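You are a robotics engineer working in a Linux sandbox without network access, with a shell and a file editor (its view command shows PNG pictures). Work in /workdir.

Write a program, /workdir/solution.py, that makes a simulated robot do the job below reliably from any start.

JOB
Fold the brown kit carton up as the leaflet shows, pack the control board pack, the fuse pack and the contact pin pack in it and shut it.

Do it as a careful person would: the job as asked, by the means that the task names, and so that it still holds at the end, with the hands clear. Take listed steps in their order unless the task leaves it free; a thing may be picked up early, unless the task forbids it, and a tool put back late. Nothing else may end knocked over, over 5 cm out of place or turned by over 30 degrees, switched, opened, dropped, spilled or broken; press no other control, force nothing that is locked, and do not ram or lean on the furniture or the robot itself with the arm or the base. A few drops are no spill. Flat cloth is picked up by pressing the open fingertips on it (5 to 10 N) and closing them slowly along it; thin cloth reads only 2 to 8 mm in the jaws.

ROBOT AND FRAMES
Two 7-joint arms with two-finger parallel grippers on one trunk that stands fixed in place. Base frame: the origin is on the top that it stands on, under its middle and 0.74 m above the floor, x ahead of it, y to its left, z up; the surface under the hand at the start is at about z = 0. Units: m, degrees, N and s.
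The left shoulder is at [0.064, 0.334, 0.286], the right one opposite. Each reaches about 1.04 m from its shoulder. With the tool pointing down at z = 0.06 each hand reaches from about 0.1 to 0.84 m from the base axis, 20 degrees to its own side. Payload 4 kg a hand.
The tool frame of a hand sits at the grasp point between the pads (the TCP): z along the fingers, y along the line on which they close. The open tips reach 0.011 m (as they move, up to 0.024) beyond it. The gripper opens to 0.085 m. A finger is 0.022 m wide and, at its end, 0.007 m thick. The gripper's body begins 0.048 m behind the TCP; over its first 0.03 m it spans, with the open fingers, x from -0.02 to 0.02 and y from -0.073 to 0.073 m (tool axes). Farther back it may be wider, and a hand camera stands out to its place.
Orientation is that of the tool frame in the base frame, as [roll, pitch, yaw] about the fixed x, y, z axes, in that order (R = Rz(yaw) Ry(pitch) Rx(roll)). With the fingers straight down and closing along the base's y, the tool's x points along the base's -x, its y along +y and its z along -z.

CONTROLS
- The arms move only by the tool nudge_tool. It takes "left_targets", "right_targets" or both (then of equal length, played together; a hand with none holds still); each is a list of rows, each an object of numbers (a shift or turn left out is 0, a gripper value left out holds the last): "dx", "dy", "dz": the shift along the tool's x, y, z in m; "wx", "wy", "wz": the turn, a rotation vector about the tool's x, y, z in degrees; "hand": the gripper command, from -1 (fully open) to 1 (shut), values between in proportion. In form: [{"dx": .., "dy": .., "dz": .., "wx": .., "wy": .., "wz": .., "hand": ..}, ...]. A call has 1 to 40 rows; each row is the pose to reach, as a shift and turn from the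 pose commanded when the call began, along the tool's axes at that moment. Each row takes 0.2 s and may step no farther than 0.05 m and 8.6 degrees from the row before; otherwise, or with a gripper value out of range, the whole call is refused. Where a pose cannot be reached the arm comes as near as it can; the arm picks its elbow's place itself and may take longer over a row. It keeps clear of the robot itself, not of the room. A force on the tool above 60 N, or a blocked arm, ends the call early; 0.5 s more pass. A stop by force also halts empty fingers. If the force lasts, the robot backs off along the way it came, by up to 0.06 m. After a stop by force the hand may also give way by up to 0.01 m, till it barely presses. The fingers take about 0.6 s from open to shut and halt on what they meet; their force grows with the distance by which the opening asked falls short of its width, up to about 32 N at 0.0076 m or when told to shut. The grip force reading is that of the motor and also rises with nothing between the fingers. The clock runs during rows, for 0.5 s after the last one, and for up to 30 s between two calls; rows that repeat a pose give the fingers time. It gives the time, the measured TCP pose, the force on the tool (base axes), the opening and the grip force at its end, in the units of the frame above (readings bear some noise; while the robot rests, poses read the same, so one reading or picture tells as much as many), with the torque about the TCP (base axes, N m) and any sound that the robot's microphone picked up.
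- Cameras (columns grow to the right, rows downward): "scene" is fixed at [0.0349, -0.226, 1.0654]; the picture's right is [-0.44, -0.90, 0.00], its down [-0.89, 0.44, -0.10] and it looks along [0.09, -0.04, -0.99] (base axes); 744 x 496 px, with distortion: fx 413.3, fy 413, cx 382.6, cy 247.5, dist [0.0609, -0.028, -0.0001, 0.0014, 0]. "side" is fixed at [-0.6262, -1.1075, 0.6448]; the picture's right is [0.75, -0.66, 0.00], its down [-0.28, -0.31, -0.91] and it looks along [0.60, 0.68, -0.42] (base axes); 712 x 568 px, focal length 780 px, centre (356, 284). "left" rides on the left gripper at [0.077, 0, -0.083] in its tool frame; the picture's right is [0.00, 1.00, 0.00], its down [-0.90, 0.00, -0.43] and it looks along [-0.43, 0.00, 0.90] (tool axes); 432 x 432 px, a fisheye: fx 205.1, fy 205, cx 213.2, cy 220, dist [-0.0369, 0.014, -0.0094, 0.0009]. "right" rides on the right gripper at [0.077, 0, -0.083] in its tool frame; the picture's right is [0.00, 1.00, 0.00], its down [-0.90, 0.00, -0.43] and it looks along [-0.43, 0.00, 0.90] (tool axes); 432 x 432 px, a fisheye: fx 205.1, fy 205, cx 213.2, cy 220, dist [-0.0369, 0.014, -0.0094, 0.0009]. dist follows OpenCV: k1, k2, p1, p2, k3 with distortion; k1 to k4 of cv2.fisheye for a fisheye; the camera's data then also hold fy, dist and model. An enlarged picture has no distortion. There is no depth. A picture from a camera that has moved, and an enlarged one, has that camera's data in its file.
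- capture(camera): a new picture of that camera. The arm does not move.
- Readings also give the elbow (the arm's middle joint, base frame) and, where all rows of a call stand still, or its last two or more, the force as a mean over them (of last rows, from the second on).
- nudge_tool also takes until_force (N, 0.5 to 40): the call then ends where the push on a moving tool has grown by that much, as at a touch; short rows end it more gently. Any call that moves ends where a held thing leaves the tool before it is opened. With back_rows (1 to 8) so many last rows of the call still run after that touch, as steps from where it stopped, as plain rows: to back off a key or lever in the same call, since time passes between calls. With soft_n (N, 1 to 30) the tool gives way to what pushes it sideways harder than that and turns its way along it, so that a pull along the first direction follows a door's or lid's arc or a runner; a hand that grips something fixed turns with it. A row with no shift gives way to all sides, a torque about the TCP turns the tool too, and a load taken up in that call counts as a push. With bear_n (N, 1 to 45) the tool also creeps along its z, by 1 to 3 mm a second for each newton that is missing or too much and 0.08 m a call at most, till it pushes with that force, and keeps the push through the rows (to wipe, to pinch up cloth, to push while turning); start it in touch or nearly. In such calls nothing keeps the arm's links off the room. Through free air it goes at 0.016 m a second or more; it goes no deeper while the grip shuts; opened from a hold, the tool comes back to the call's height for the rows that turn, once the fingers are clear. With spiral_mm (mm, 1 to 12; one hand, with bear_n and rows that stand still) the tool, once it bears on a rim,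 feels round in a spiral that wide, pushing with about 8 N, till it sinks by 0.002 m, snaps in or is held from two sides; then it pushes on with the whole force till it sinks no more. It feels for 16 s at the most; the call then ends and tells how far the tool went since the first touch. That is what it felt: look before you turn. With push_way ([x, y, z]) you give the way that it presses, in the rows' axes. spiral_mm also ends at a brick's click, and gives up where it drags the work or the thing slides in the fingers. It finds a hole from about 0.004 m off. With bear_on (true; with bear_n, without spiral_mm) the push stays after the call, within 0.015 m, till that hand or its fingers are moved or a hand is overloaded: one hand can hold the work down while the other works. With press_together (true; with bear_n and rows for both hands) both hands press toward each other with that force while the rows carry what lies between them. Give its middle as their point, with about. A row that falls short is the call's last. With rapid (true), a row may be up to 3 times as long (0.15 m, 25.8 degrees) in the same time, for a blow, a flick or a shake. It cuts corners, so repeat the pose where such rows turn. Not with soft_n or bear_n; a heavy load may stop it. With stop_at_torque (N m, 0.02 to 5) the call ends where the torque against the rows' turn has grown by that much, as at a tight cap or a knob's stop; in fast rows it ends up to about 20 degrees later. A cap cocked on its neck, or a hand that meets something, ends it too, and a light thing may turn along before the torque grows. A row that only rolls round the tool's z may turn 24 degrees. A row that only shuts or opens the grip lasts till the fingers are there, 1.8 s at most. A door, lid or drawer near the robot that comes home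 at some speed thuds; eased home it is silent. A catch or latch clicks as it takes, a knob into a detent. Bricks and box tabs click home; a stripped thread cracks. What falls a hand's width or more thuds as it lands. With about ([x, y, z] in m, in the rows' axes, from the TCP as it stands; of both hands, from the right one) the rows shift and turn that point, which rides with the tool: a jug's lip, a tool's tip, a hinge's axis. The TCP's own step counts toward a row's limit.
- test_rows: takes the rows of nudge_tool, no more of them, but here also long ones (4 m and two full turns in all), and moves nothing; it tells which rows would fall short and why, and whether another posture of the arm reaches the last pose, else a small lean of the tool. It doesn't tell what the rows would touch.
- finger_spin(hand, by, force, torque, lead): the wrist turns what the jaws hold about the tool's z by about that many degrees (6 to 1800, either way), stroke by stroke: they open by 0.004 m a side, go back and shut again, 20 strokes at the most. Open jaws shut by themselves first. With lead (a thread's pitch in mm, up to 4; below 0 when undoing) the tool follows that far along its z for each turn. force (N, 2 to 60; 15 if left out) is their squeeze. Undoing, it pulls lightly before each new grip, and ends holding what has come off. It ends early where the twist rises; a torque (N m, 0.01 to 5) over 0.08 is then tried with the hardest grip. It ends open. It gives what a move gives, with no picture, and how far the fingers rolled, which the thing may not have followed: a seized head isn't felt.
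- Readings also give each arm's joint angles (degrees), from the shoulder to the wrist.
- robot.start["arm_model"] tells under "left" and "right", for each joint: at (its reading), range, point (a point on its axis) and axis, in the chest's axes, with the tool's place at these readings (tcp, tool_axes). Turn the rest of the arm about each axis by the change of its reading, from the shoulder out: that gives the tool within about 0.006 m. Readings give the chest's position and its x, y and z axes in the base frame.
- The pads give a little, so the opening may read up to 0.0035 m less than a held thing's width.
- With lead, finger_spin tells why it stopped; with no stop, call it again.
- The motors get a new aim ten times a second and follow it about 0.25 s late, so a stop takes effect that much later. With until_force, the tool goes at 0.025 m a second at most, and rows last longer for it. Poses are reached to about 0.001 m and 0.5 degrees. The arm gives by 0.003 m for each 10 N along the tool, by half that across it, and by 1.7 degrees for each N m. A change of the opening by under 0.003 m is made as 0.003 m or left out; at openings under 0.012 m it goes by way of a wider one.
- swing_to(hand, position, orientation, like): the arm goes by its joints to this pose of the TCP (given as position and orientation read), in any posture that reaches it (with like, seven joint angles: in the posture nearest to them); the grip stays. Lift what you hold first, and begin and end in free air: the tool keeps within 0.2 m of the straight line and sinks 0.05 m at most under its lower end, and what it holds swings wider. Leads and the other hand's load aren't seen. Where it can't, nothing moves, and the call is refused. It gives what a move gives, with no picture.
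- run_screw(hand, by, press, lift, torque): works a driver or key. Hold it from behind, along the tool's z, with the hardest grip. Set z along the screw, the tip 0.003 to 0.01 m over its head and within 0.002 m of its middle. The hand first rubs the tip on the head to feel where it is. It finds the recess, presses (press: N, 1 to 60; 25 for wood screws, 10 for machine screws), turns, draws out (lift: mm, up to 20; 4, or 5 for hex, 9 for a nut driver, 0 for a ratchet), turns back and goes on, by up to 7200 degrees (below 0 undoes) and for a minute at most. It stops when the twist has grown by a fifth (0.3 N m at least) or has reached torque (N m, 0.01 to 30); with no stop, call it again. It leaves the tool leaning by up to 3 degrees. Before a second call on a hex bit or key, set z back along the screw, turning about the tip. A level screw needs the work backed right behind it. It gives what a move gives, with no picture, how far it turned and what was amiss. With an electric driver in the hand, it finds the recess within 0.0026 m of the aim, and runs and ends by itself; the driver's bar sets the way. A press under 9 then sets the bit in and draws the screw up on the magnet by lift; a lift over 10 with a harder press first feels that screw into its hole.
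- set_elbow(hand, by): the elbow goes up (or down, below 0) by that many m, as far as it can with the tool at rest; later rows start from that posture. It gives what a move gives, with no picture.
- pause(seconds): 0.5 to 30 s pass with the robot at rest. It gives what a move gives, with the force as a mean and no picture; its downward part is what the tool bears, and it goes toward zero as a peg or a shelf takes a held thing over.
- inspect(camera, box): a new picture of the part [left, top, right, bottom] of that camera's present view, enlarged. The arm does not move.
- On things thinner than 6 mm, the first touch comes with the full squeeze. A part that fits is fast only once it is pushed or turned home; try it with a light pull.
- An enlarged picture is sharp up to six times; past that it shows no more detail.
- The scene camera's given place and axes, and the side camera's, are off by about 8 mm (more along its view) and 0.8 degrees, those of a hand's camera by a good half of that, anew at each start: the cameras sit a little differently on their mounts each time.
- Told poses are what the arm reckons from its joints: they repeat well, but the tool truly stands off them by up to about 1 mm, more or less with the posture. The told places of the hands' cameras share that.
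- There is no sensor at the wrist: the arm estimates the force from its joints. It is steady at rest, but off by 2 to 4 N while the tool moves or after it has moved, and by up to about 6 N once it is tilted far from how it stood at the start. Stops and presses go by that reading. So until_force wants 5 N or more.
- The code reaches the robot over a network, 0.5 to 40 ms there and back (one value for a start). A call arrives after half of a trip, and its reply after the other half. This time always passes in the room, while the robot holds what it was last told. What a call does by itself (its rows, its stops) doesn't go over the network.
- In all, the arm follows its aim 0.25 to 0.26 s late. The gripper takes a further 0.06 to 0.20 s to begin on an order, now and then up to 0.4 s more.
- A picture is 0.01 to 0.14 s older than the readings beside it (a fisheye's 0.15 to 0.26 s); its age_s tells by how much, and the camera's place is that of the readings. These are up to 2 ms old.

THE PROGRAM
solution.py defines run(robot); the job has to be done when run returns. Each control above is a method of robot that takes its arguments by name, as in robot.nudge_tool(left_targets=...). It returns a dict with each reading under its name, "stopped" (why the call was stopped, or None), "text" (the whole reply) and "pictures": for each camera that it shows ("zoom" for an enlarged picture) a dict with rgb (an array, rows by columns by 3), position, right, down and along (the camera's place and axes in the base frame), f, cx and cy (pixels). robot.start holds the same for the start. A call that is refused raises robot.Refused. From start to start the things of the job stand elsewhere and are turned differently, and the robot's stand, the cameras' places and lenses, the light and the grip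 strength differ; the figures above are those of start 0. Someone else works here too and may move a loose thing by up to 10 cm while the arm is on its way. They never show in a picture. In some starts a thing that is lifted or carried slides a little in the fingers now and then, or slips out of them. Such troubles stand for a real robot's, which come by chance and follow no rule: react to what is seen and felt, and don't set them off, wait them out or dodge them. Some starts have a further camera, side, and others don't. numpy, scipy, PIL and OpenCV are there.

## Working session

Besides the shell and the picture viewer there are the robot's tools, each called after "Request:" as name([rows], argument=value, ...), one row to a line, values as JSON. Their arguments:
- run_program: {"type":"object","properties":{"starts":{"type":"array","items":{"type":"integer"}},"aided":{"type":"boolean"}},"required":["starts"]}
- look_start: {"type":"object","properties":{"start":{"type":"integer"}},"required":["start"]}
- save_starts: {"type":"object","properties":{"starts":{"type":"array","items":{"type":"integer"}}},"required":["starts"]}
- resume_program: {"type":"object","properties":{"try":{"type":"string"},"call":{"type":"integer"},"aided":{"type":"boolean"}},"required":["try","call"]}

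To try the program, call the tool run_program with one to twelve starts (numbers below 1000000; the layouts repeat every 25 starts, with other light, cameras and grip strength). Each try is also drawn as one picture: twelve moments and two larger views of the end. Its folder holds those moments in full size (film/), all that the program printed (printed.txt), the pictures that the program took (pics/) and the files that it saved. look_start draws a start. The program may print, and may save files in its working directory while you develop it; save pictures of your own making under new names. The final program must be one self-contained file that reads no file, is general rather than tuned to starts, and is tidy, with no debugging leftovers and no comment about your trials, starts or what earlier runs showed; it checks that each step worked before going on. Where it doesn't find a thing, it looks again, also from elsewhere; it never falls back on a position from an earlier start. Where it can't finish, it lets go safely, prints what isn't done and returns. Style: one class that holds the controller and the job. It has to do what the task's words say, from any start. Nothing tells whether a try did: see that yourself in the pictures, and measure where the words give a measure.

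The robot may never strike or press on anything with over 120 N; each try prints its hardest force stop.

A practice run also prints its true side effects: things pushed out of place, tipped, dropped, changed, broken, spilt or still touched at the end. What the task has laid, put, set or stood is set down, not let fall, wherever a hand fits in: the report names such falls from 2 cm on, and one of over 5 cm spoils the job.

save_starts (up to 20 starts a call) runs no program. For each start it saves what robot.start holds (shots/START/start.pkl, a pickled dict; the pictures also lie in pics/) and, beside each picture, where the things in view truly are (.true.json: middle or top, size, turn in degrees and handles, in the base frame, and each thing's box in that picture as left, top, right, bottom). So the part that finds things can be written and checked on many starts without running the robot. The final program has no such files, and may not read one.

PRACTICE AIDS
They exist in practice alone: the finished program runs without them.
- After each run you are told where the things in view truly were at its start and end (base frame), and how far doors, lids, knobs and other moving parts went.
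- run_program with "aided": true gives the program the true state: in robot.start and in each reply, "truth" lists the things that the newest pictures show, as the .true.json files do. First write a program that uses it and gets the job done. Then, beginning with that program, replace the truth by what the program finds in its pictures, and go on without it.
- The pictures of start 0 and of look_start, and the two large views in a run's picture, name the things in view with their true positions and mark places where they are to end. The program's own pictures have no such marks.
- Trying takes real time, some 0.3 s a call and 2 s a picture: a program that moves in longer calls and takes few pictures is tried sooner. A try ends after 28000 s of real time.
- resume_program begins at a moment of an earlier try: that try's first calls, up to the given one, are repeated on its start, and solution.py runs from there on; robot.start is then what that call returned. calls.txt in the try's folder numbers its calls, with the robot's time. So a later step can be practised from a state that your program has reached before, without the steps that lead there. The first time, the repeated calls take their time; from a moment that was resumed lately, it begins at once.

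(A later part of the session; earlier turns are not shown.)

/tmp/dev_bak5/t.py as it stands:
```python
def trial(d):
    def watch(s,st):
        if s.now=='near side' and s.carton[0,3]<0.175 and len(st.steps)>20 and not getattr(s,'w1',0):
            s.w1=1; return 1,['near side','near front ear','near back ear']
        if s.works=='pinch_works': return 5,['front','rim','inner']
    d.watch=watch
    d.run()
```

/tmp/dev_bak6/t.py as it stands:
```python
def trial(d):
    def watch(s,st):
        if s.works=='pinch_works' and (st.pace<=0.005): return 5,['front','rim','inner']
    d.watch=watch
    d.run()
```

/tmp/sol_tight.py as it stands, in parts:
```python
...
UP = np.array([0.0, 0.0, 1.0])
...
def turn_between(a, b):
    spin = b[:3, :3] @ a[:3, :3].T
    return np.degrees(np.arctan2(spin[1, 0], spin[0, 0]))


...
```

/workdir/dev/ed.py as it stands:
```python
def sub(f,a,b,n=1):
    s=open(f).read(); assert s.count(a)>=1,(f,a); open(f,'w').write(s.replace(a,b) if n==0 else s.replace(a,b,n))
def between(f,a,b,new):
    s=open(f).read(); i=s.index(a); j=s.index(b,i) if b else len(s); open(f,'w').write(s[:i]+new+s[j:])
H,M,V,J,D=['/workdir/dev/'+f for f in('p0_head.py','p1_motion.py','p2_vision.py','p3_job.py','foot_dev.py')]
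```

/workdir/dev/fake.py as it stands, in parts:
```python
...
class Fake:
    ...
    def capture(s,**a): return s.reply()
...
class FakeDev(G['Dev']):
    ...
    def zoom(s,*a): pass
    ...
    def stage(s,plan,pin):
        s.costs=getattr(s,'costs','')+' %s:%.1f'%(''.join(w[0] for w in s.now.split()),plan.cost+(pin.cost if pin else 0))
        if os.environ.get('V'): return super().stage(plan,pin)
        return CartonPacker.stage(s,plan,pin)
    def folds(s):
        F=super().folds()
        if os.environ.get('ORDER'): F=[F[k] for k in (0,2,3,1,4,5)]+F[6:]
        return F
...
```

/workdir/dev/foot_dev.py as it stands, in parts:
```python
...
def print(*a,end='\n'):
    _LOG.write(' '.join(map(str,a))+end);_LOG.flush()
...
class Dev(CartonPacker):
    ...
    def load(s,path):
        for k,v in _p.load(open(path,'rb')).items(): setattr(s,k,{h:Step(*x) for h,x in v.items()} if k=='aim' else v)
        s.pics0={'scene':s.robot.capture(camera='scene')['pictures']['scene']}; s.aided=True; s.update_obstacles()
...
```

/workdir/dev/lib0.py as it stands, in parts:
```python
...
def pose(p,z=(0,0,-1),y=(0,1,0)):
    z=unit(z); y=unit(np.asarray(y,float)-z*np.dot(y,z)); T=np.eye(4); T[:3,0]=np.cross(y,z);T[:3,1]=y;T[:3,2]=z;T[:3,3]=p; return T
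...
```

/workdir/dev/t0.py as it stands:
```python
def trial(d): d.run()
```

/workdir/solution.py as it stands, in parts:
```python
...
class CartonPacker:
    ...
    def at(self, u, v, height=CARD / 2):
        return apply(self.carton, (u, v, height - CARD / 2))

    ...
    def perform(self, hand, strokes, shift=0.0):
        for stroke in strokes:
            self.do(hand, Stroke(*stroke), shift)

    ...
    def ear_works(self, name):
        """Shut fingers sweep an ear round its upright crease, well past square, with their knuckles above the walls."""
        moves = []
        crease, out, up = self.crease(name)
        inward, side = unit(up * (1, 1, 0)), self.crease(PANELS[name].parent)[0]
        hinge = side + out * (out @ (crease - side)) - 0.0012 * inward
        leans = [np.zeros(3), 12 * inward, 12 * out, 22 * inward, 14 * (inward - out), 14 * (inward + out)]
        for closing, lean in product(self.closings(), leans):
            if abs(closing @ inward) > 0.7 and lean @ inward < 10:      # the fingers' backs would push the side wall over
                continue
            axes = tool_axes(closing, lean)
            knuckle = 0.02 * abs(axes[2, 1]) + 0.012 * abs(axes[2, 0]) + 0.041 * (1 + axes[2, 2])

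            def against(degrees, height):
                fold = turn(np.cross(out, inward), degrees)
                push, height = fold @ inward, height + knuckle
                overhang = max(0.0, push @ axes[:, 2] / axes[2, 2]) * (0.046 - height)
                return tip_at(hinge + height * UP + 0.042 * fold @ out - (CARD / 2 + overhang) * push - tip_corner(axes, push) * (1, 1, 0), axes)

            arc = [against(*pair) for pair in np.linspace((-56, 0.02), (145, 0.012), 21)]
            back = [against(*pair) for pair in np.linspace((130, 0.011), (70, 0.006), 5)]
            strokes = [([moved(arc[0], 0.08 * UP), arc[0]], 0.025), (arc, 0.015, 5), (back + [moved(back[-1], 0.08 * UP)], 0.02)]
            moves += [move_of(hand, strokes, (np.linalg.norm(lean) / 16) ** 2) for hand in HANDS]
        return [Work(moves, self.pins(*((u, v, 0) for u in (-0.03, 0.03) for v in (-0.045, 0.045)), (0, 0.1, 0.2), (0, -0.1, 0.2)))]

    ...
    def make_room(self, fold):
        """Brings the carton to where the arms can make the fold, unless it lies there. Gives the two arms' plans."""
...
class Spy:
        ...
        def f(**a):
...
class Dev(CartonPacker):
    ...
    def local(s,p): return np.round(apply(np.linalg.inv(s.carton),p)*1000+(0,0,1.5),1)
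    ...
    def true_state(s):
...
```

```bash
cd /workdir/dev; cat fake.py; cat t.py
```

```text
# offline stand-in: kinematics only, for checking the planner
import sys,os; sys.path.insert(0,'/workdir/dev'); os.chdir('/tmp')
from common import *
src=open(os.environ.get('SOL','/workdir/solution.py')).read(); G={}; exec(compile(src,'solution.py','exec'),G); globals().update({k:v for k,v in G.items() if k not in('print','project','run')})
import builtins; G['print']=builtins.print
class Fake:
    class Refused(Exception): pass
    def __init__(s,i):
        s.start=start(i); s.T=truth(i); s.start['truth']=s.tr(); s.k=CartonPacker(s); s.q={h:s.k.joints(h) for h in HANDS}; s.cmd={h:s.k.aim[h].pose for h in HANDS}; s.w={h:.085 for h in HANDS}; s.t=0
    def tr(s): return [dict(t) for t in s.T.values()]
    def reply(s,text=''):
        r=dict(stopped=None,text=text,time=s.t,truth=s.tr(),pictures=s.start['pictures'])
        for h in HANDS:
            T=s.cmd[h].copy(); low=tip_of(Step(T,s.w[h]))[2]+tip_corner(T[:3,:3],-UP)[2]
            if low<-0.004: T[2,3]+=0.003-low
            r.update({h+'_position':T[:3,3].tolist(),h+'_orientation':Rotation.from_matrix(T[:3,:3]).as_euler('xyz',degrees=True).tolist(),h+'_force':[0,0,0],h+'_grip_width':s.w[h],h+'_joint angles':np.degrees(s.q[h]).round(1).tolist()})
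        return r
    def nudge_tool(s,**a):
        text=''
        for h in HANDS:
            C=s.cmd[h]
            for r in a.get(h+'_targets',[]):
                T=C@frame(Rotation.from_rotvec([r['wx'],r['wy'],r['wz']],degrees=True).as_matrix(),[r['dx'],r['dy'],r['dz']])
                q,m=s.k.inverse(h,s.q[h][None],T[None],4); s.q[h]=q[0]; s.cmd[h]=T; s.w[h]=(1-r['hand'])/2*WIDE
                if m[0]>0.003: text='out of reach'; break
        s.t+=0.5+0.2*max(len(a.get(h+'_targets',[])) for h in HANDS)
        return s.reply(text)
    def swing_to(s,hand,position,orientation,like):
        s.t+=0.7+np.abs(np.radians(like)-s.q[hand]).max(); s.q[hand]=np.radians(like); s.cmd[hand]=s.k.forward(hand,s.q[hand])[0]; return s.reply()
    def capture(s,**a): return s.reply()
    inspect=pause=capture
class FakeDev(G['Dev']):
    def lag(s,h):
        f=sys._getframe(1); n=f.f_code.co_name; L=f.f_locals
        return (L['depth']*UP*.9 if 'early' in L else .006*UP) if n=='pin' else (L['wanted']*L['out'] if 'wanted' in L else .003*UP) if n=='lift' else .003*UP if n=='drag' else np.zeros(3)
    def measured(s,h):
        m=super().measured(h); f=sys._getframe(1)
        return Step(m.pose,m.width+.008) if f.f_code.co_name in('pick','holds') else m
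    def note(s,r): s.state=r; s.sounds.append('click'); return r
    def zoom(s,*a): pass
    def save(s): pass
    def look(s,*c): return []
    def track(s,*a,**k): s.update_obstacles()
    def find_pack(s,n,v): return True
    def survey(s):
        T=s.robot.r.T; s.seen=T; s.carton,_=s.true_state(); s.clear_view()
        def put(t): return on_table(*t['centre'][:2],t['yaw'])
        i=s.robot.r.i
        for j in range(i%25,200,25):
            if os.path.exists('/workdir/shots/%d'%j): T={**truth(j),**T}
        s.packs={n:put(T[n]) for n in PACKS if n in T}
        V=[s.view_of('scene',s.robot.start['pictures']['scene'])]; s.find_leaflet(V); s.map_table(V)
        cl=[np.zeros((0,3))]; away=np.ones(MAP.shape[:2],bool)
        for n,t in T.items():
            if 'size' not in t or 'carton' in n or n=='inside' or n in PACKS: continue
            x,y,z=t['size']; P=apply(put(t),fill(rectangle(x,y,0.02),0.005)); away[cells(P)]=False
            if n=='leaflet': x/=2;y/=2; s.leaflet=apply(put(t),fill(np.array([(-x,-y,0),(x,-y,0),(x,-y+.135,z),(-x,-y+.135,z)]),0.015))
            else: cl.append(P[::4])
        for x,y in((0,0),(.064,.334),(.064,-.334)): away[np.linalg.norm(MAP[...,:2]-(x,y),axis=-1)<.06]=False
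        s.leaflet=s.leaflet+(float(os.environ.get('PUSH',0)),0,0)
        s.clutter=np.concatenate(cl); s.open=distance_in(away); s.update_obstacles()
        print('start',s.carton[:2,3].round(2),'%.0f'%np.degrees(s.carton[1,0]),'side',np.sign(s.lengthwise[1]),{n.split()[-2]:p[:2,3].round(2).tolist() for n,p in s.packs.items()})
    def stage(s,plan,pin):
        s.costs=getattr(s,'costs','')+' %s:%.1f'%(''.join(w[0] for w in s.now.split()),plan.cost+(pin.cost if pin else 0))
        if os.environ.get('V'): return super().stage(plan,pin)
        return CartonPacker.stage(s,plan,pin)
    def folds(s):
        F=super().folds()
        if os.environ.get('ORDER'): F=[F[k] for k in (0,2,3,1,4,5)]+F[6:]
        return F
    def shut(s,*a): CartonPacker.shut(s,*a)
    def run(s):
        super().run(); print(getattr(s,'costs',''))
G['Dev']=FakeDev
if __name__=='__main__':
    for i in eval(sys.argv[1]):
        print('-----',i); f=Fake(i); f.i=i; G['run'](f); sys.stdout.flush()
def trial(d):
    def watch(s,st):
        if s.works=='pinch_works' and (st.pace<=0.001): return 5,['front','rim','inner']
    d.watch=watch
    d.run()
```

```bash
cd /workdir; python3 - <<'E'
import json,glob
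for s in (8,10,11,20,22,18,15,0,2):
    t=json.load(open(glob.glob(f'shots/{s}/pics/*scene*.true.json')[0]))
    t=t if isinstance(t,list) else t.get('things',t)
    print(s,[(x['name'][:14],[round(v,3) for v in x.get('centre',x.get('top',[]))],x.get('size'),x.get('yaw')) for x in t if 'carton' not in x['name'] and 'pack' not in x['name']])
E
```

```text
8 [('leaflet', [0.386, -0.165, 0.133], [0.42, 0.193, 0.265], -77.0), ('tape dispenser', [0.53, -0.73, 0.036], [0.15, 0.058, 0.072], -80.0), ('clipboard', [0.46, 0.23, 0.009], [0.228, 0.32, 0.018], -87.0)]
10 [('leaflet', [0.33, -0.131, 0.133], [0.42, 0.193, 0.265], -93.0), ('tape dispenser', [0.43, -0.73, 0.036], [0.15, 0.058, 0.072], -80.0), ('clipboard', [0.36, 0.23, 0.009], [0.228, 0.32, 0.018], -87.0)]
11 [('leaflet', [0.382, -0.256, 0.133], [0.42, 0.193, 0.265], -92.0), ('clipboard', [0.46, 0.23, 0.009], [0.228, 0.32, 0.018], -87.0)]
20 [('leaflet', [0.349, -0.143, 0.133], [0.42, 0.193, 0.265], -83.0), ('tape dispenser', [0.48, -0.68, 0.036], [0.15, 0.058, 0.072], -80.0), ('clipboard', [0.41, 0.28, 0.009], [0.228, 0.32, 0.018], -87.0)]
22 [('leaflet', [0.396, -0.15, 0.133], [0.42, 0.193, 0.265], -75.0), ('clipboard', [0.46, 0.23, 0.009], [0.228, 0.32, 0.018], -87.0), ('tape dispenser', [0.53, -0.73, 0.036], [0.15, 0.058, 0.072], -80.0)]
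18 []
15 []
0 [('leaflet', [0.388, -0.327, 0.133], [0.42, 0.193, 0.265], -109.0), ('tape dispenser', [0.53, -0.73, 0.036], [0.15, 0.058, 0.072], -80.0), ('clipboard', [0.46, 0.23, 0.009], [0.228, 0.32, 0.018], -87.0)]
2 [('leaflet', [0.431, -0.336, 0.133], [0.42, 0.193, 0.265], -94.0), ('clipboard', [0.46, 0.23, 0.009], [0.228, 0.32, 0.018], -87.0)]
```

```bash
cd /workdir; ls shots/8/pics shots/10/pics shots/20/pics; python3 - <<'E'
import cv2,numpy as np,glob
ims=[cv2.imread(f'shots/{s}/pics/000_scene.png') for s in (8,10,11,20)]
ims=[cv2.resize(i,(744,496)) for i in ims]
cv2.imwrite('dev/s1.png',np.vstack([np.hstack(ims[:2]),np.hstack(ims[2:])]))
E
```

```text
shots/10/pics:
000_left.json
000_left.png
000_left.true.json
000_right.json
000_right.png
000_right.true.json
000_scene.json
000_scene.png
000_scene.true.json
000_side.json
000_side.png
000_side.true.json

shots/20/pics:
000_left.json
000_left.png
000_left.true.json
000_right.json
000_right.png
000_right.true.json
000_scene.json
000_scene.png
000_scene.true.json
000_side.json
000_side.png
000_side.true.json

shots/8/pics:
000_left.json
000_left.png
000_left.true.json
000_right.json
000_right.png
000_right.true.json
000_scene.json
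000_scene.png
000_scene.true.json
000_side.json
000_side.png
000_side.true.json
```

View /workdir/dev/s1.png

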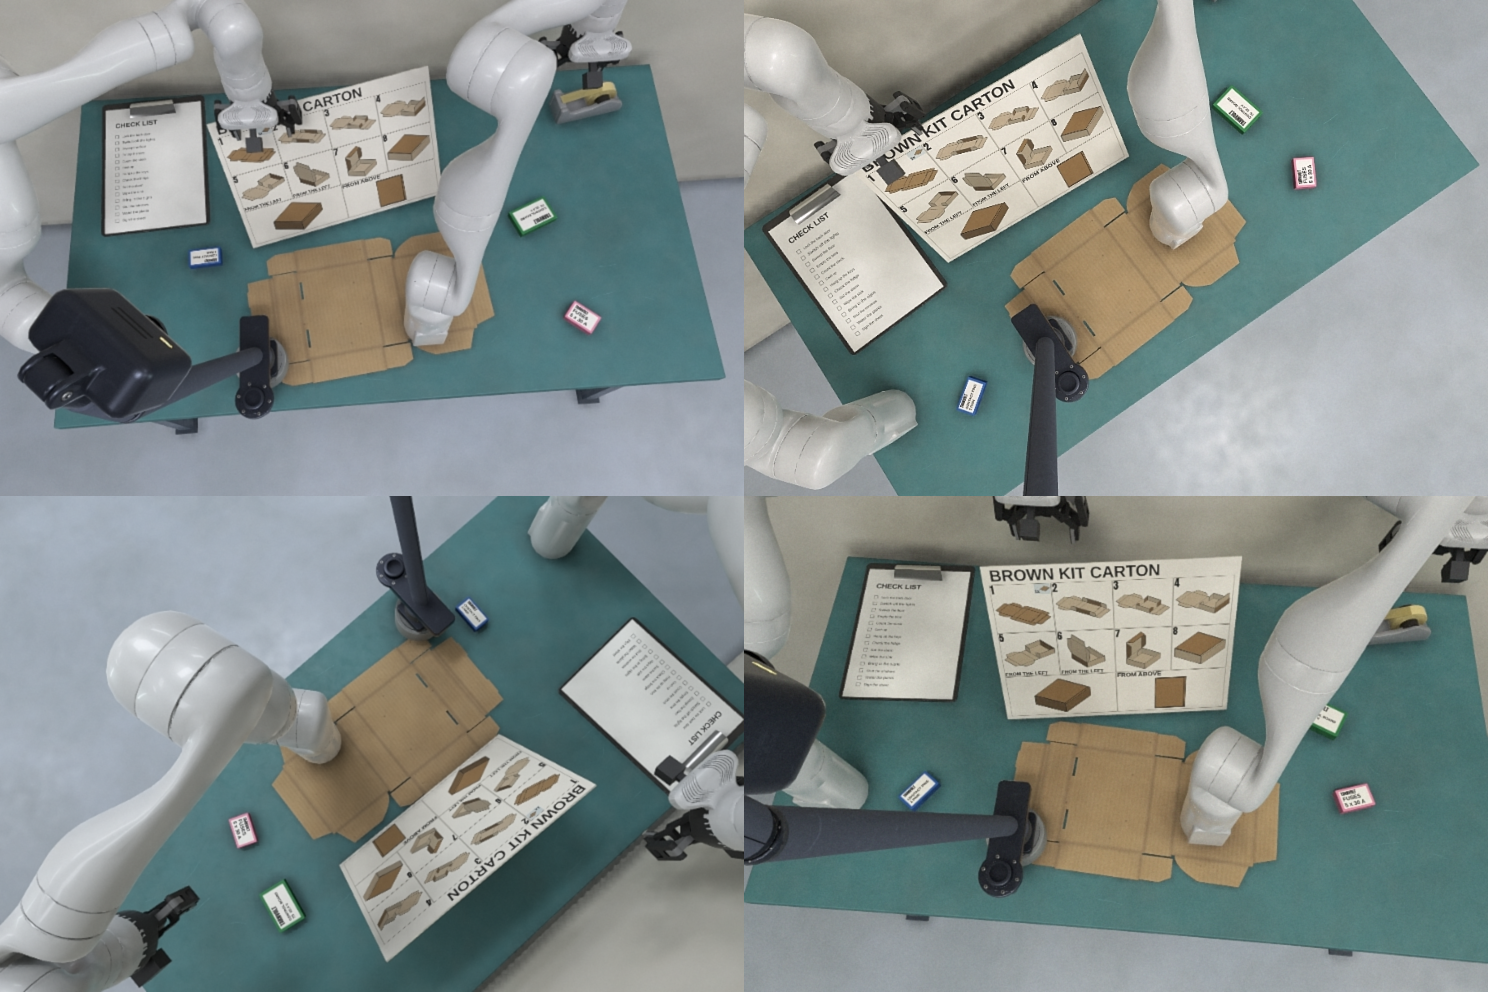

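```bash
cd /workdir/dev; cat t2.py; echo ---; cat t3.py; echo ---; cat mk.sh; ls ../runs/069_start{80,46,59,37}/pics | grep 000_; cat ../runs/069_start80/printed.txt | tail -30 | cut -c1-600
```

```text
def trial(d):
    d.resume()
    d.packs={}
    d.loud=True; d.show=LID+('rim',); d.watch=(d.at(0,-0.02,0.06),0.13)
    d.shut(d.stage(d.shut_work(0.03))); d.robot.pause(seconds=5); d.peek('scene','side'); d.zoom('side',*d.watch)
---
def trial(d):
    L=[]; sw=CartonPacker.swing
    def swing(s,hand,q):
        q0,o,t=s.joints(hand),s.joints(OTHER[hand]),s.state['time']; n=s.robot.n; c=_t.process_time()
        d.note(d.robot.pause(seconds=0.5)); t=s.state['time']; n=s.robot.n
        ok=sw(s,hand,q); L.append(dict(hand=hand,q0=q0,q1=q,o=o,w=s.aim[hand].width,wo=s.aim[OTHER[hand]].width,ok=ok,ref=s.robot.n==n,dt=s.state['time']-t,got=s.joints(hand),text=s.state['text'])); _p.dump(L,open('swings.pkl','wb'))
        return ok
    Dev.swing=swing
    d.play({hand: [moved(d.aim[hand], 0.05 * UP)] for hand in HANDS}); d.clear_view()
    d.inland=d.inland+1; rng=np.random.default_rng(int(abs(d.robot.start['left_position'][0])*1e4)%1000+int(d.robot.start['pictures']['scene']['rgb'].sum())%1000)
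    side=rng.choice([1,-1]); d.carton=frame(np.diag([1,side,1]),(rng.uniform(.19,.24),side*rng.uniform(-.11,0),0.06))
    for f in d.folds():
        c,plan,pin=d.pair(f.works(f.name))
        if plan:
            try: d.take_up(pin,plan)
            except Stuck as e: print(f.name,e)
        d.angles={**d.angles,**f.after}
    print(d.robot.start['arm_model']['left']['range'])
---
#!/bin/bash
cd /workdir; cat dev/p0_head.py dev/p1_motion.py $(ls dev/p2_vision.py 2>/dev/null) dev/p3_job.py dev/foot_dev.py dev/${1:-t.py} > solution.py; python3 -m py_compile solution.py
000_left.json
000_left.png
000_right.json
000_right.png
000_scene.json
000_scene.png
000_side.json
000_side.png
000_left.json
000_left.png
000_right.json
000_right.png
000_scene.json
000_scene.png
000_side.json
000_side.png
000_left.json
000_left.png
000_right.json
000_right.png
000_scene.json
000_scene.png
000_side.json
000_side.png
000_left.json
000_left.png
000_right.json
000_right.png
000_scene.json
000_scene.png
000_side.json
000_side.png
```

```bash
cd /workdir/dev; export OMP_NUM_THREADS=1 OPENBLAS_NUM_THREADS=1
python3 - <<'E'
from ed import *
sub(J,"22 * inward, 14 * (inward - out), 14 * (inward + out)]","22 * inward, 14 * (inward + out)]")
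E
./mk.sh t0.py; cp ../solution.py /tmp/sol_a.py
(SOL=/tmp/sol_a.py V=1 PUSH=0.11 python3 fake.py '[8,10,11,20,22,19,2,0,18,15,14,16,21]' > /tmp/v4.txt 2>&1 &)
cat > t.py <<'E'
def trial(d):
    d.load('/workdir/runs/069_start80/state333.pkl')
    def watch(s,st):
        if s.works=='roll_works':
            return (2 if len(st.steps)>5 else 1),['front','rim','inner','far front ear','near front ear','far side','near side']
    d.watch=watch
    F=[f for f in d.folds() if f.name=='rim'][0]; d.now='rim'; d.works='roll_works'
    plan,pin=d.make_room(F); d.stage(plan,pin)
    hand,(*rolling,slide,press,clear,seat,away)=plan.move.hand,plan.move.tag
    z=lambda:d.zoom('side',d.at(0,-0.07,0.03),0.12)
    for st in (*rolling[1:],slide,press):
        if st is rolling[1]: d.perform(hand,rolling[:1])
        d.perform(hand,[st]); z(); print('  pose',d.local(d.true_state()[0][:3,3]) if d.true_state()[0] is not None else None)
E
./mk.sh
```

```text
(no output)
```

Request:
resume_program(try="069_start80", call=333, aided=true)

```text
start 80: the program ran to its end; ended at 607 s after 68 calls; force stops 0; side effects: kit is still touched; kit lid is still touched; kit roll is still touched; kit inner is still touched; picture: runs/070_start80/film.png
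truly, at the start (base frame, m): brown kit carton middle [0.224, -0.134, 0.002], turned -3.0 degrees; control board pack middle [0.197, 0.263, 0.01], turned 39.0 degrees; brown kit carton inside top [0.224, -0.132, 0.003], turned -3.0 degrees; fuse pack middle [0.318, 0.268, 0.009], turned -61.0 degrees; contact pin pack middle [0.278, -0.442, 0.009], turned 5.0 degrees; brown kit carton right front ear middle [0.333, -0.243, 0.002], turned to -0.0 degrees (shut 90.0, open 0.0); brown kit carton right lid wing middle [0.34, 0.059, 0.002], turned to 0.0 degrees (shut 90.0, open 0.0); brown kit carton right side middle [0.339, -0.14, 0.002], turned to 0.0 degrees (shut 90.0, open 0.0); brown kit carton right back ear middle [0.344, -0.04, 0.002], turned to 0.0 degrees (shut 90.0, open 0.0); brown kit carton inner wall middle [0.215, -0.289, 0.002], turned to 0.0 degrees (shut 90.0, open 0.0); brown kit carton wall top middle [0.217, -0.262, 0.002], turned to -0.0 degrees (shut 90.0, open 0.0); brown kit carton front wall middle [0.218, -0.235, 0.002], turned to -0.0 degrees (shut 90.0, open 0.0); brown kit carton lid middle [0.234, 0.062, 0.002], turned to 0.0 degrees (shut 90.0, open 0.0); brown kit carton lid flap middle [0.239, 0.153, 0.002], turned to 0.0 degrees (shut 90.0, open 0.0); brown kit carton back wall middle [0.229, -0.034, 0.002], turned to -0.0 degrees (shut 90.0, open 0.0)
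truly, at the end (base frame, m): brown kit carton middle [0.244, -0.077, 0.003], turned -1.0 degrees; control board pack middle [0.321, -0.571, 0.01], turned -90.0 degrees; brown kit carton inside top [0.244, -0.076, 0.005], turned -1.0 degrees; fuse pack middle [0.2, -0.601, 0.009], turned -179.0 degrees; contact pin pack middle [0.278, -0.442, 0.009], turned 5.0 degrees; brown kit carton inner wall middle [0.242, -0.148, 0.027], turned to 97.4 degrees (shut 90.0, open 0.0); brown kit carton front wall middle [0.242, -0.155, 0.026], turned to 89.5 degrees (shut 90.0, open 0.0); brown kit carton wall top middle [0.242, -0.152, 0.05], turned to 83.1 degrees (shut 90.0, open 0.0); brown kit carton lid middle [0.248, 0.119, 0.001], turned to 3.9 degrees (shut 90.0, open 0.0); brown kit carton back wall middle [0.246, 0.023, 0.003], turned to -5.1 degrees (shut 90.0, open 0.0); brown kit carton right front ear middle [0.305, -0.153, 0.026], turned to 89.6 degrees (shut 90.0, open 0.0); brown kit carton left front ear middle [0.18, -0.15, 0.026], turned to 89.6 degrees (shut 90.0, open 0.0); brown kit carton right back ear middle [0.311, -0.003, 0.029], turned to 83.6 degrees (shut 90.0, open 0.0); brown kit carton left back ear middle [0.181, -0.001, 0.029], turned to 84.8 degrees (shut 90.0, open 0.0); brown kit carton right side middle [0.336, -0.08, 0.027], turned to 88.8 degrees (shut 90.0, open 0.0); brown kit carton left side middle [0.152, -0.076, 0.027], turned to 88.8 degrees (shut 90.0, open 0.0)
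truly, parts that move: brown kit carton right front ear turns from 90 (shut) to 0 (open) degrees: -0 at the start, -57.5 to 144.6 on the way, 89.6 at the end; brown kit carton right lid wing turns from 90 (shut) to 0 (open) degrees: 0 at the start, 0 to 0.3 on the way, 0.3 at the end; brown kit carton right side turns from 90 (shut) to 0 (open) degrees: 0 at the start, 0 to 154.4 on the way, 88.8 at the end; brown kit carton right back ear turns from 90 (shut) to 0 (open) degrees: 0 at the start, -57.5 to 145.5 on the way, 83.6 at the end; brown kit carton inner wall turns from 90 (shut) to 0 (open) degrees: 0 at the start, 0 to 130.2 on the way, 97.4 at the end; brown kit carton wall top turns from 90 (shut) to 0 (open) degrees: -0 at the start, -0 to 83.1 on the way, 83.1 at the end; brown kit carton front wall turns from 90 (shut) to 0 (open) degrees: -0 at the start, -3 to 90.6 on the way, 89.5 at the end; brown kit carton lid turns from 90 (shut) to 0 (open) degrees: 0 at the start, -0.2 to 4.4 on the way, 3.9 at the end
```

```bash
cd /workdir/dev; cat ../runs/070_start80/log.txt | sed 's/  */ /g' | cut -c1-150; grep -E "^-----|Stopped|END|station" /tmp/v4.txt | cut -c1-110
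```

```text
#1 t543 c1 == rim r -0.2 -0.1 v c1.6 pin 0.00,0.15 0.0 0.0 v c2.2
 w r [ -1. -133.1 103.4] lag [-0.3 0.1 -0.1] F [ 0. -2. -0.] 0 [48, 12, 64, 84, 86, 999, 999]
 w r [ -0.8 -133.4 63.5] lag [-0. -0.2 0. ] F [ 0. 0. -0.] 0 [48, 12, 64, 84, 86, 999, 999]
 w r [ -1. -111.2 71.4] lag [-0.3 0.5 0.1] F [-0. -1. 0.] 0 [48, 12, 64, 84, 86, 999, 999]
 w r [ -0.9 -85.7 71.5] lag [-0.2 0.2 0.4] F [ 0. -1. 2.] 0 [59, 12, 70, 84, 86, 999, 999]
 w r [ -0.5 -63.3 62.6] lag [0.1 0.4 0.4] F [ 2. -3. 2.] 0 [75, 15, 82, 87, 88, 999, 999]
 w r [ -0.8 -53.6 57.3] lag [-0.1 0.7 0.9] F [ 0. -1. 1.] 0 [80, 16, 87, 88, 88, 84, 999]
 pose [0.6 0. 1.5]
 w r [ -0.5 -41.4 45.1] lag [ 0.2 -0.2 0.6] F [-0. -2. 2.] 0 [83, 18, 99, 89, 89, 84, 87]
 w r [ -0.5 -38.1 34. ] lag [0.2 0.4 0.8] F [-0. 1. 2.] 0 [86, 20, 109, 89, 89, 86, 87]
 w r [ -0.2 -41.7 24.7] lag [0.5 0.5 1. ] F [-0. 4. 3.] 0 [88, 21, 120, 89, 89, 87, 87]
 w r [ -0.2 -47.3 18.3] lag [0.4 1.8 2. ] F [-1. 5. 6.] 0 [90, 25, 130, 90, 90, 88, 88]
 w r [ 0.1 -49.2 16.3] lag [0.7 4. 2.9] F [-1. 7. 7.] 0 [90, 31, 130, 90, 90, 88, 88]
 pose [ 0.7 -0.1 1.5]
 w r [ 1.5 -54.9 15.1] lag [1.4 4.9 0.1] F [-1. 11. -1.] 0 [90, 36, 128, 90, 90, 88, 88]
 w r [ 1.9 -57.5 14.2] lag [1.7 7.2 0.2] F [-1. 14. 0.] 0 [91, 40, 128, 90, 90, 89, 89]
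 w r [ 1.9 -59.1 12.2] lag [ 1.6 6.1 11.2] F [-1. 10. 31.] 0 [90, 51, 121, 90, 90, 89, 89]
 w r [ 2.2 -61.4 11. ] lag [ 1.8 6.6 10. ] F [-2. 10. 27.] 0 [90, 55, 120, 90, 90, 89, 89]
 w r [ 2.4 -61.4 9.4] lag [ 1.9 6.8 13.4] F [-3. 9. 36.] 0 [90, 70, 106, 90, 90, 89, 89]
 pose [ 2.4 -4.9 1.5]
 w r [ 2.3 -61.3 9.5] lag [1.9 6.8 9.5] F [-2. 10. 24.] 0 [90, 70, 106, 90, 90, 89, 89]
 w r [ 2.5 -64.8 7.1] lag [2.2 9.1 7.2] F [-3. 16. 18.] 0 [90, 70, 110, 90, 90, 89, 89]
 pose [ 2.4 -4.9 1.5]
 #66 nudge_tool ['heard: click, click']
 w r [ 2.8 -64.9 5.4] lag [ 2.5 9.4 15.4] F [-3. 14. 41.] 0 [90, 83, 97, 90, 90, 89, 89]
 pose [ 2.4 -5.1 1.5]
#68 t607 c4 END
----- 8
#2 t2 c7 station far side [0.15  0.075] 0 
#51 t78 c15 station near side [0.18  0.115] 12 
#113 t169 c23 station near front ear [ 0.24  -0.125] 0 
#157 t234 c30 station near back ear [ 0.195 -0.005] 0 
#198 t298 c36 station inner [ 0.24  -0.125] 0 
#248 t380 c40 station flap [ 0.24  -0.005] 0 
#286 t433 c45 station near wing [0.18  0.075] 0 
#339 t514 c51 station back [ 0.24  -0.005] 0 
#446 t661 c64 END
----- 10
#2 t3 c7 station far side [ 0.12  -0.085] 0 
#32 t48 c13 station near side [ 0.09  -0.125] 12 
Stopped, since there is no place where both hands reach the carton. Not done: folding the far front ear, foldi
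#60 t89 c16 END
----- 11
#3 t3 c5 station far side [ 0.195 -0.045] 0 
#54 t75 c15 station near side [ 0.24  -0.125] 0 
#120 t178 c26 station near back ear [ 0.195 -0.005] 0 
#161 t241 c32 station inner [ 0.24  -0.125] 0 
#211 t324 c38 station flap [ 0.24  -0.005] 0 
#247 t375 c43 station near wing [0.18  0.075] 0 
#300 t456 c49 station back [ 0.24  -0.005] 0 
#406 t604 c62 END
----- 20
#2 t2 c10 station far side [0.105 0.075] 0 
#54 t81 c17 station near side [ 0.195 -0.125] 0 
#118 t179 c26 station near front ear [ 0.225 -0.045] 0 
#230 t358 c37 station near wing [0.225 0.075] -12 
#264 t407 c46 station far wing [0.15  0.075] 0 
#316 t480 c50 station lid [0.225 0.035] 0 
#410 t610 c62 END
----- 22
#3 t3 c8 station far side [0.15  0.075] 0 
#54 t81 c17 station near side [0.18  0.115] 12 
#116 t172 c28 station near front ear [ 0.24  -0.125] 0 
#166 t244 c37 station near back ear [ 0.195 -0.005] 0 
#207 t307 c47 station inner [ 0.24  -0.125] 0 
#257 t390 c54 station flap [ 0.24  -0.005] 0 
#292 t439 c60 station near wing [0.18  0.075] 0 
#346 t521 c68 station back [ 0.24  -0.005] 0 
#450 t667 c83 END
----- 19
#3 t4 c3 station far side [0.24  0.075] 0 
#92 t144 c18 station near front ear [0.27  0.075] 0 
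#222 t346 c35 station far wing [0.21  0.075] 0 
#354 t532 c51 END
----- 2
#2 t2 c3 station far side [ 0.24  -0.085] 0 
#100 t150 c17 station near back ear [ 0.27  -0.085] 0 
#172 t269 c27 station flap [ 0.24  -0.005] 0 
#203 t312 c34 station near wing [0.18  0.075] 0 
#257 t394 c41 station back [ 0.24  -0.005] 0 
#363 t540 c53 END
----- 0
#4 t5 c2 station far side [ 0.24  -0.085] 0 
#100 t152 c14 station near back ear [ 0.18  -0.005] 0 
#143 t218 c19 station inner [ 0.24  -0.085] 0 
#187 t292 c23 station flap [ 0.24  -0.005] 0 
#216 t334 c28 station near wing [0.18  0.075] 0 
#269 t415 c33 station back [ 0.24  -0.005] 0 
#376 t563 c44 END
----- 18
#2 t2 c2 station far side [ 0.24  -0.075] 0 
#72 t105 c11 station near side [ 0.21  -0.075] 0 
#134 t204 c16 station near back ear [ 0.24  -0.075] 0 
#175 t265 c21 station inner [0.24  0.005] 0 
#247 t375 c25 station near wing [ 0.21  -0.075] 0 
#294 t447 c29 station back [ 0.24  -0.075] 0 
#406 t599 c39 END
----- 15
#2 t3 c2 station far side [ 0.225 -0.075] 0 
#57 t83 c10 station near side [ 0.195 -0.075] 0 
#106 t160 c17 station near front ear [0.225 0.005] 0 
#155 t236 c26 station inner [0.225 0.045] 0 
#221 t337 c29 station near wing [ 0.195 -0.075] 0 
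#384 t565 c39 END
----- 14
#2 t3 c2 station far side [ 0.24  -0.075] 0 
#103 t157 c12 station near front ear [ 0.27  -0.075] 0 
#216 t334 c19 station near wing [ 0.24  -0.075] 0 
#363 t541 c28 END
----- 16
#3 t4 c2 station far side [ 0.24  -0.075] 0 
#67 t98 c16 station near side [ 0.27  -0.075] 0 
#344 t516 c32 END
----- 21
#3 t3 c2 station far side [ 0.24  -0.075] 0 
#107 t157 c12 station near front ear [ 0.27  -0.075] 0 
#346 t515 c24 END
```

```bash
cd /workdir/dev; cat > t.py <<'E'
def trial(d):
    d.load('/workdir/runs/069_start80/state333.pkl')
    F=[f for f in d.folds() if f.name=='rim'][0]; d.now='rim'; d.works='roll_works'
    plan,pin=d.make_room(F); d.stage(plan,pin)
    hand,(*rolling,slide,press,clear,seat,away)=plan.move.hand,plan.move.tag
    def peek():
        d.robot.capture(camera=hand); d.seen=dict(d.robot.fresh); pose,ang=d.true_state()
        print('   w',[round(ang.get(x,999)) for x in ['front','rim','inner','far front ear','near front ear','back','lid']],d.local(pose[:3,3]), '%.1f'%turn_between(d.carton,pose),[ (k,d.seen[k]['centre']) for k in ('brown kit carton',)])
    d.perform(hand,rolling[:2]); d.loud=True
    d.perform(hand,rolling[2:]); peek()
    d.perform(hand,[slide,press]); peek(); d.zoom('side',d.at(0,-0.07,0.03),0.12)
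    for k in range(1,4):
        if d.sounds: break
        d.robot.pause(seconds=2); peek()
        d.perform(hand,[press],-0.002*k*UP); peek()
E
./mk.sh
```

```text
(no output)
```

Request:
resume_program(try="069_start80", call=333, aided=true)

```text
start 80: the program ran to its end; ended at 620 s after 46 calls; force stops 0; side effects: kit is still touched; kit lid is still touched; kit roll is still touched; kit inner is still touched; picture: runs/071_start80/film.png
truly, at the start (base frame, m): brown kit carton middle [0.224, -0.134, 0.002], turned -3.0 degrees; control board pack middle [0.197, 0.263, 0.01], turned 39.0 degrees; brown kit carton inside top [0.224, -0.132, 0.003], turned -3.0 degrees; fuse pack middle [0.318, 0.268, 0.009], turned -61.0 degrees; contact pin pack middle [0.278, -0.442, 0.009], turned 5.0 degrees; brown kit carton right front ear middle [0.333, -0.243, 0.002], turned to -0.0 degrees (shut 90.0, open 0.0); brown kit carton right lid wing middle [0.34, 0.059, 0.002], turned to 0.0 degrees (shut 90.0, open 0.0); brown kit carton right side middle [0.339, -0.14, 0.002], turned to 0.0 degrees (shut 90.0, open 0.0); brown kit carton right back ear middle [0.344, -0.04, 0.002], turned to 0.0 degrees (shut 90.0, open 0.0); brown kit carton inner wall middle [0.215, -0.289, 0.002], turned to 0.0 degrees (shut 90.0, open 0.0); brown kit carton wall top middle [0.217, -0.262, 0.002], turned to -0.0 degrees (shut 90.0, open 0.0); brown kit carton front wall middle [0.218, -0.235, 0.002], turned to -0.0 degrees (shut 90.0, open 0.0); brown kit carton lid middle [0.234, 0.062, 0.002], turned to 0.0 degrees (shut 90.0, open 0.0); brown kit carton lid flap middle [0.239, 0.153, 0.002], turned to 0.0 degrees (shut 90.0, open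 0.0); brown kit carton back wall middle [0.229, -0.034, 0.002], turned to -0.0 degrees (shut 90.0, open 0.0)
truly, at the end (base frame, m): brown kit carton middle [0.244, -0.078, 0.003], turned -1.0 degrees; control board pack middle [0.321, -0.571, 0.01], turned -90.0 degrees; brown kit carton inside top [0.244, -0.076, 0.004], turned -1.0 degrees; fuse pack middle [0.2, -0.601, 0.009], turned -179.0 degrees; contact pin pack middle [0.278, -0.442, 0.009], turned 5.0 degrees; brown kit carton inner wall middle [0.242, -0.148, 0.027], turned to 95.9 degrees (shut 90.0, open 0.0); brown kit carton front wall middle [0.242, -0.155, 0.026], turned to 89.4 degrees (shut 90.0, open 0.0); brown kit carton wall top middle [0.242, -0.152, 0.05], turned to 83.5 degrees (shut 90.0, open 0.0); brown kit carton lid middle [0.248, 0.118, 0.001], turned to 3.1 degrees (shut 90.0, open 0.0); brown kit carton back wall middle [0.246, 0.023, 0.003], turned to -4.1 degrees (shut 90.0, open 0.0); brown kit carton right front ear middle [0.305, -0.153, 0.026], turned to 89.6 degrees (shut 90.0, open 0.0); brown kit carton left front ear middle [0.179, -0.15, 0.026], turned to 89.6 degrees (shut 90.0, open 0.0); brown kit carton right back ear middle [0.311, -0.004, 0.029], turned to 83.6 degrees (shut 90.0, open 0.0); brown kit carton left back ear middle [0.18, -0.001, 0.029], turned to 84.8 degrees (shut 90.0, open 0.0); brown kit carton right side middle [0.336, -0.08, 0.027], turned to 88.9 degrees (shut 90.0, open 0.0); brown kit carton left side middle [0.152, -0.076, 0.027], turned to 88.9 degrees (shut 90.0, open 0.0)
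truly, parts that move: brown kit carton right front ear turns from 90 (shut) to 0 (open) degrees: -0 at the start, -0 to 89.8 on the way, 89.6 at the end; brown kit carton right lid wing turns from 90 (shut) to 0 (open) degrees: 0 at the start, 0 to 0.3 on the way, 0.3 at the end; brown kit carton right side turns from 90 (shut) to 0 (open) degrees: 0 at the start, 0 to 88.9 on the way, 88.9 at the end; brown kit carton right back ear turns from 90 (shut) to 0 (open) degrees: 0 at the start, 0 to 83.6 on the way, 83.6 at the end; brown kit carton inner wall turns from 90 (shut) to 0 (open) degrees: 0 at the start, 0 to 129.7 on the way, 95.9 at the end; brown kit carton wall top turns from 90 (shut) to 0 (open) degrees: -0 at the start, -0 to 83.5 on the way, 83.5 at the end; brown kit carton front wall turns from 90 (shut) to 0 (open) degrees: -0 at the start, -0 to 90.5 on the way, 89.4 at the end; brown kit carton lid turns from 90 (shut) to 0 (open) degrees: 0 at the start, -0.2 to 4 on the way, 3.1 at the end
```

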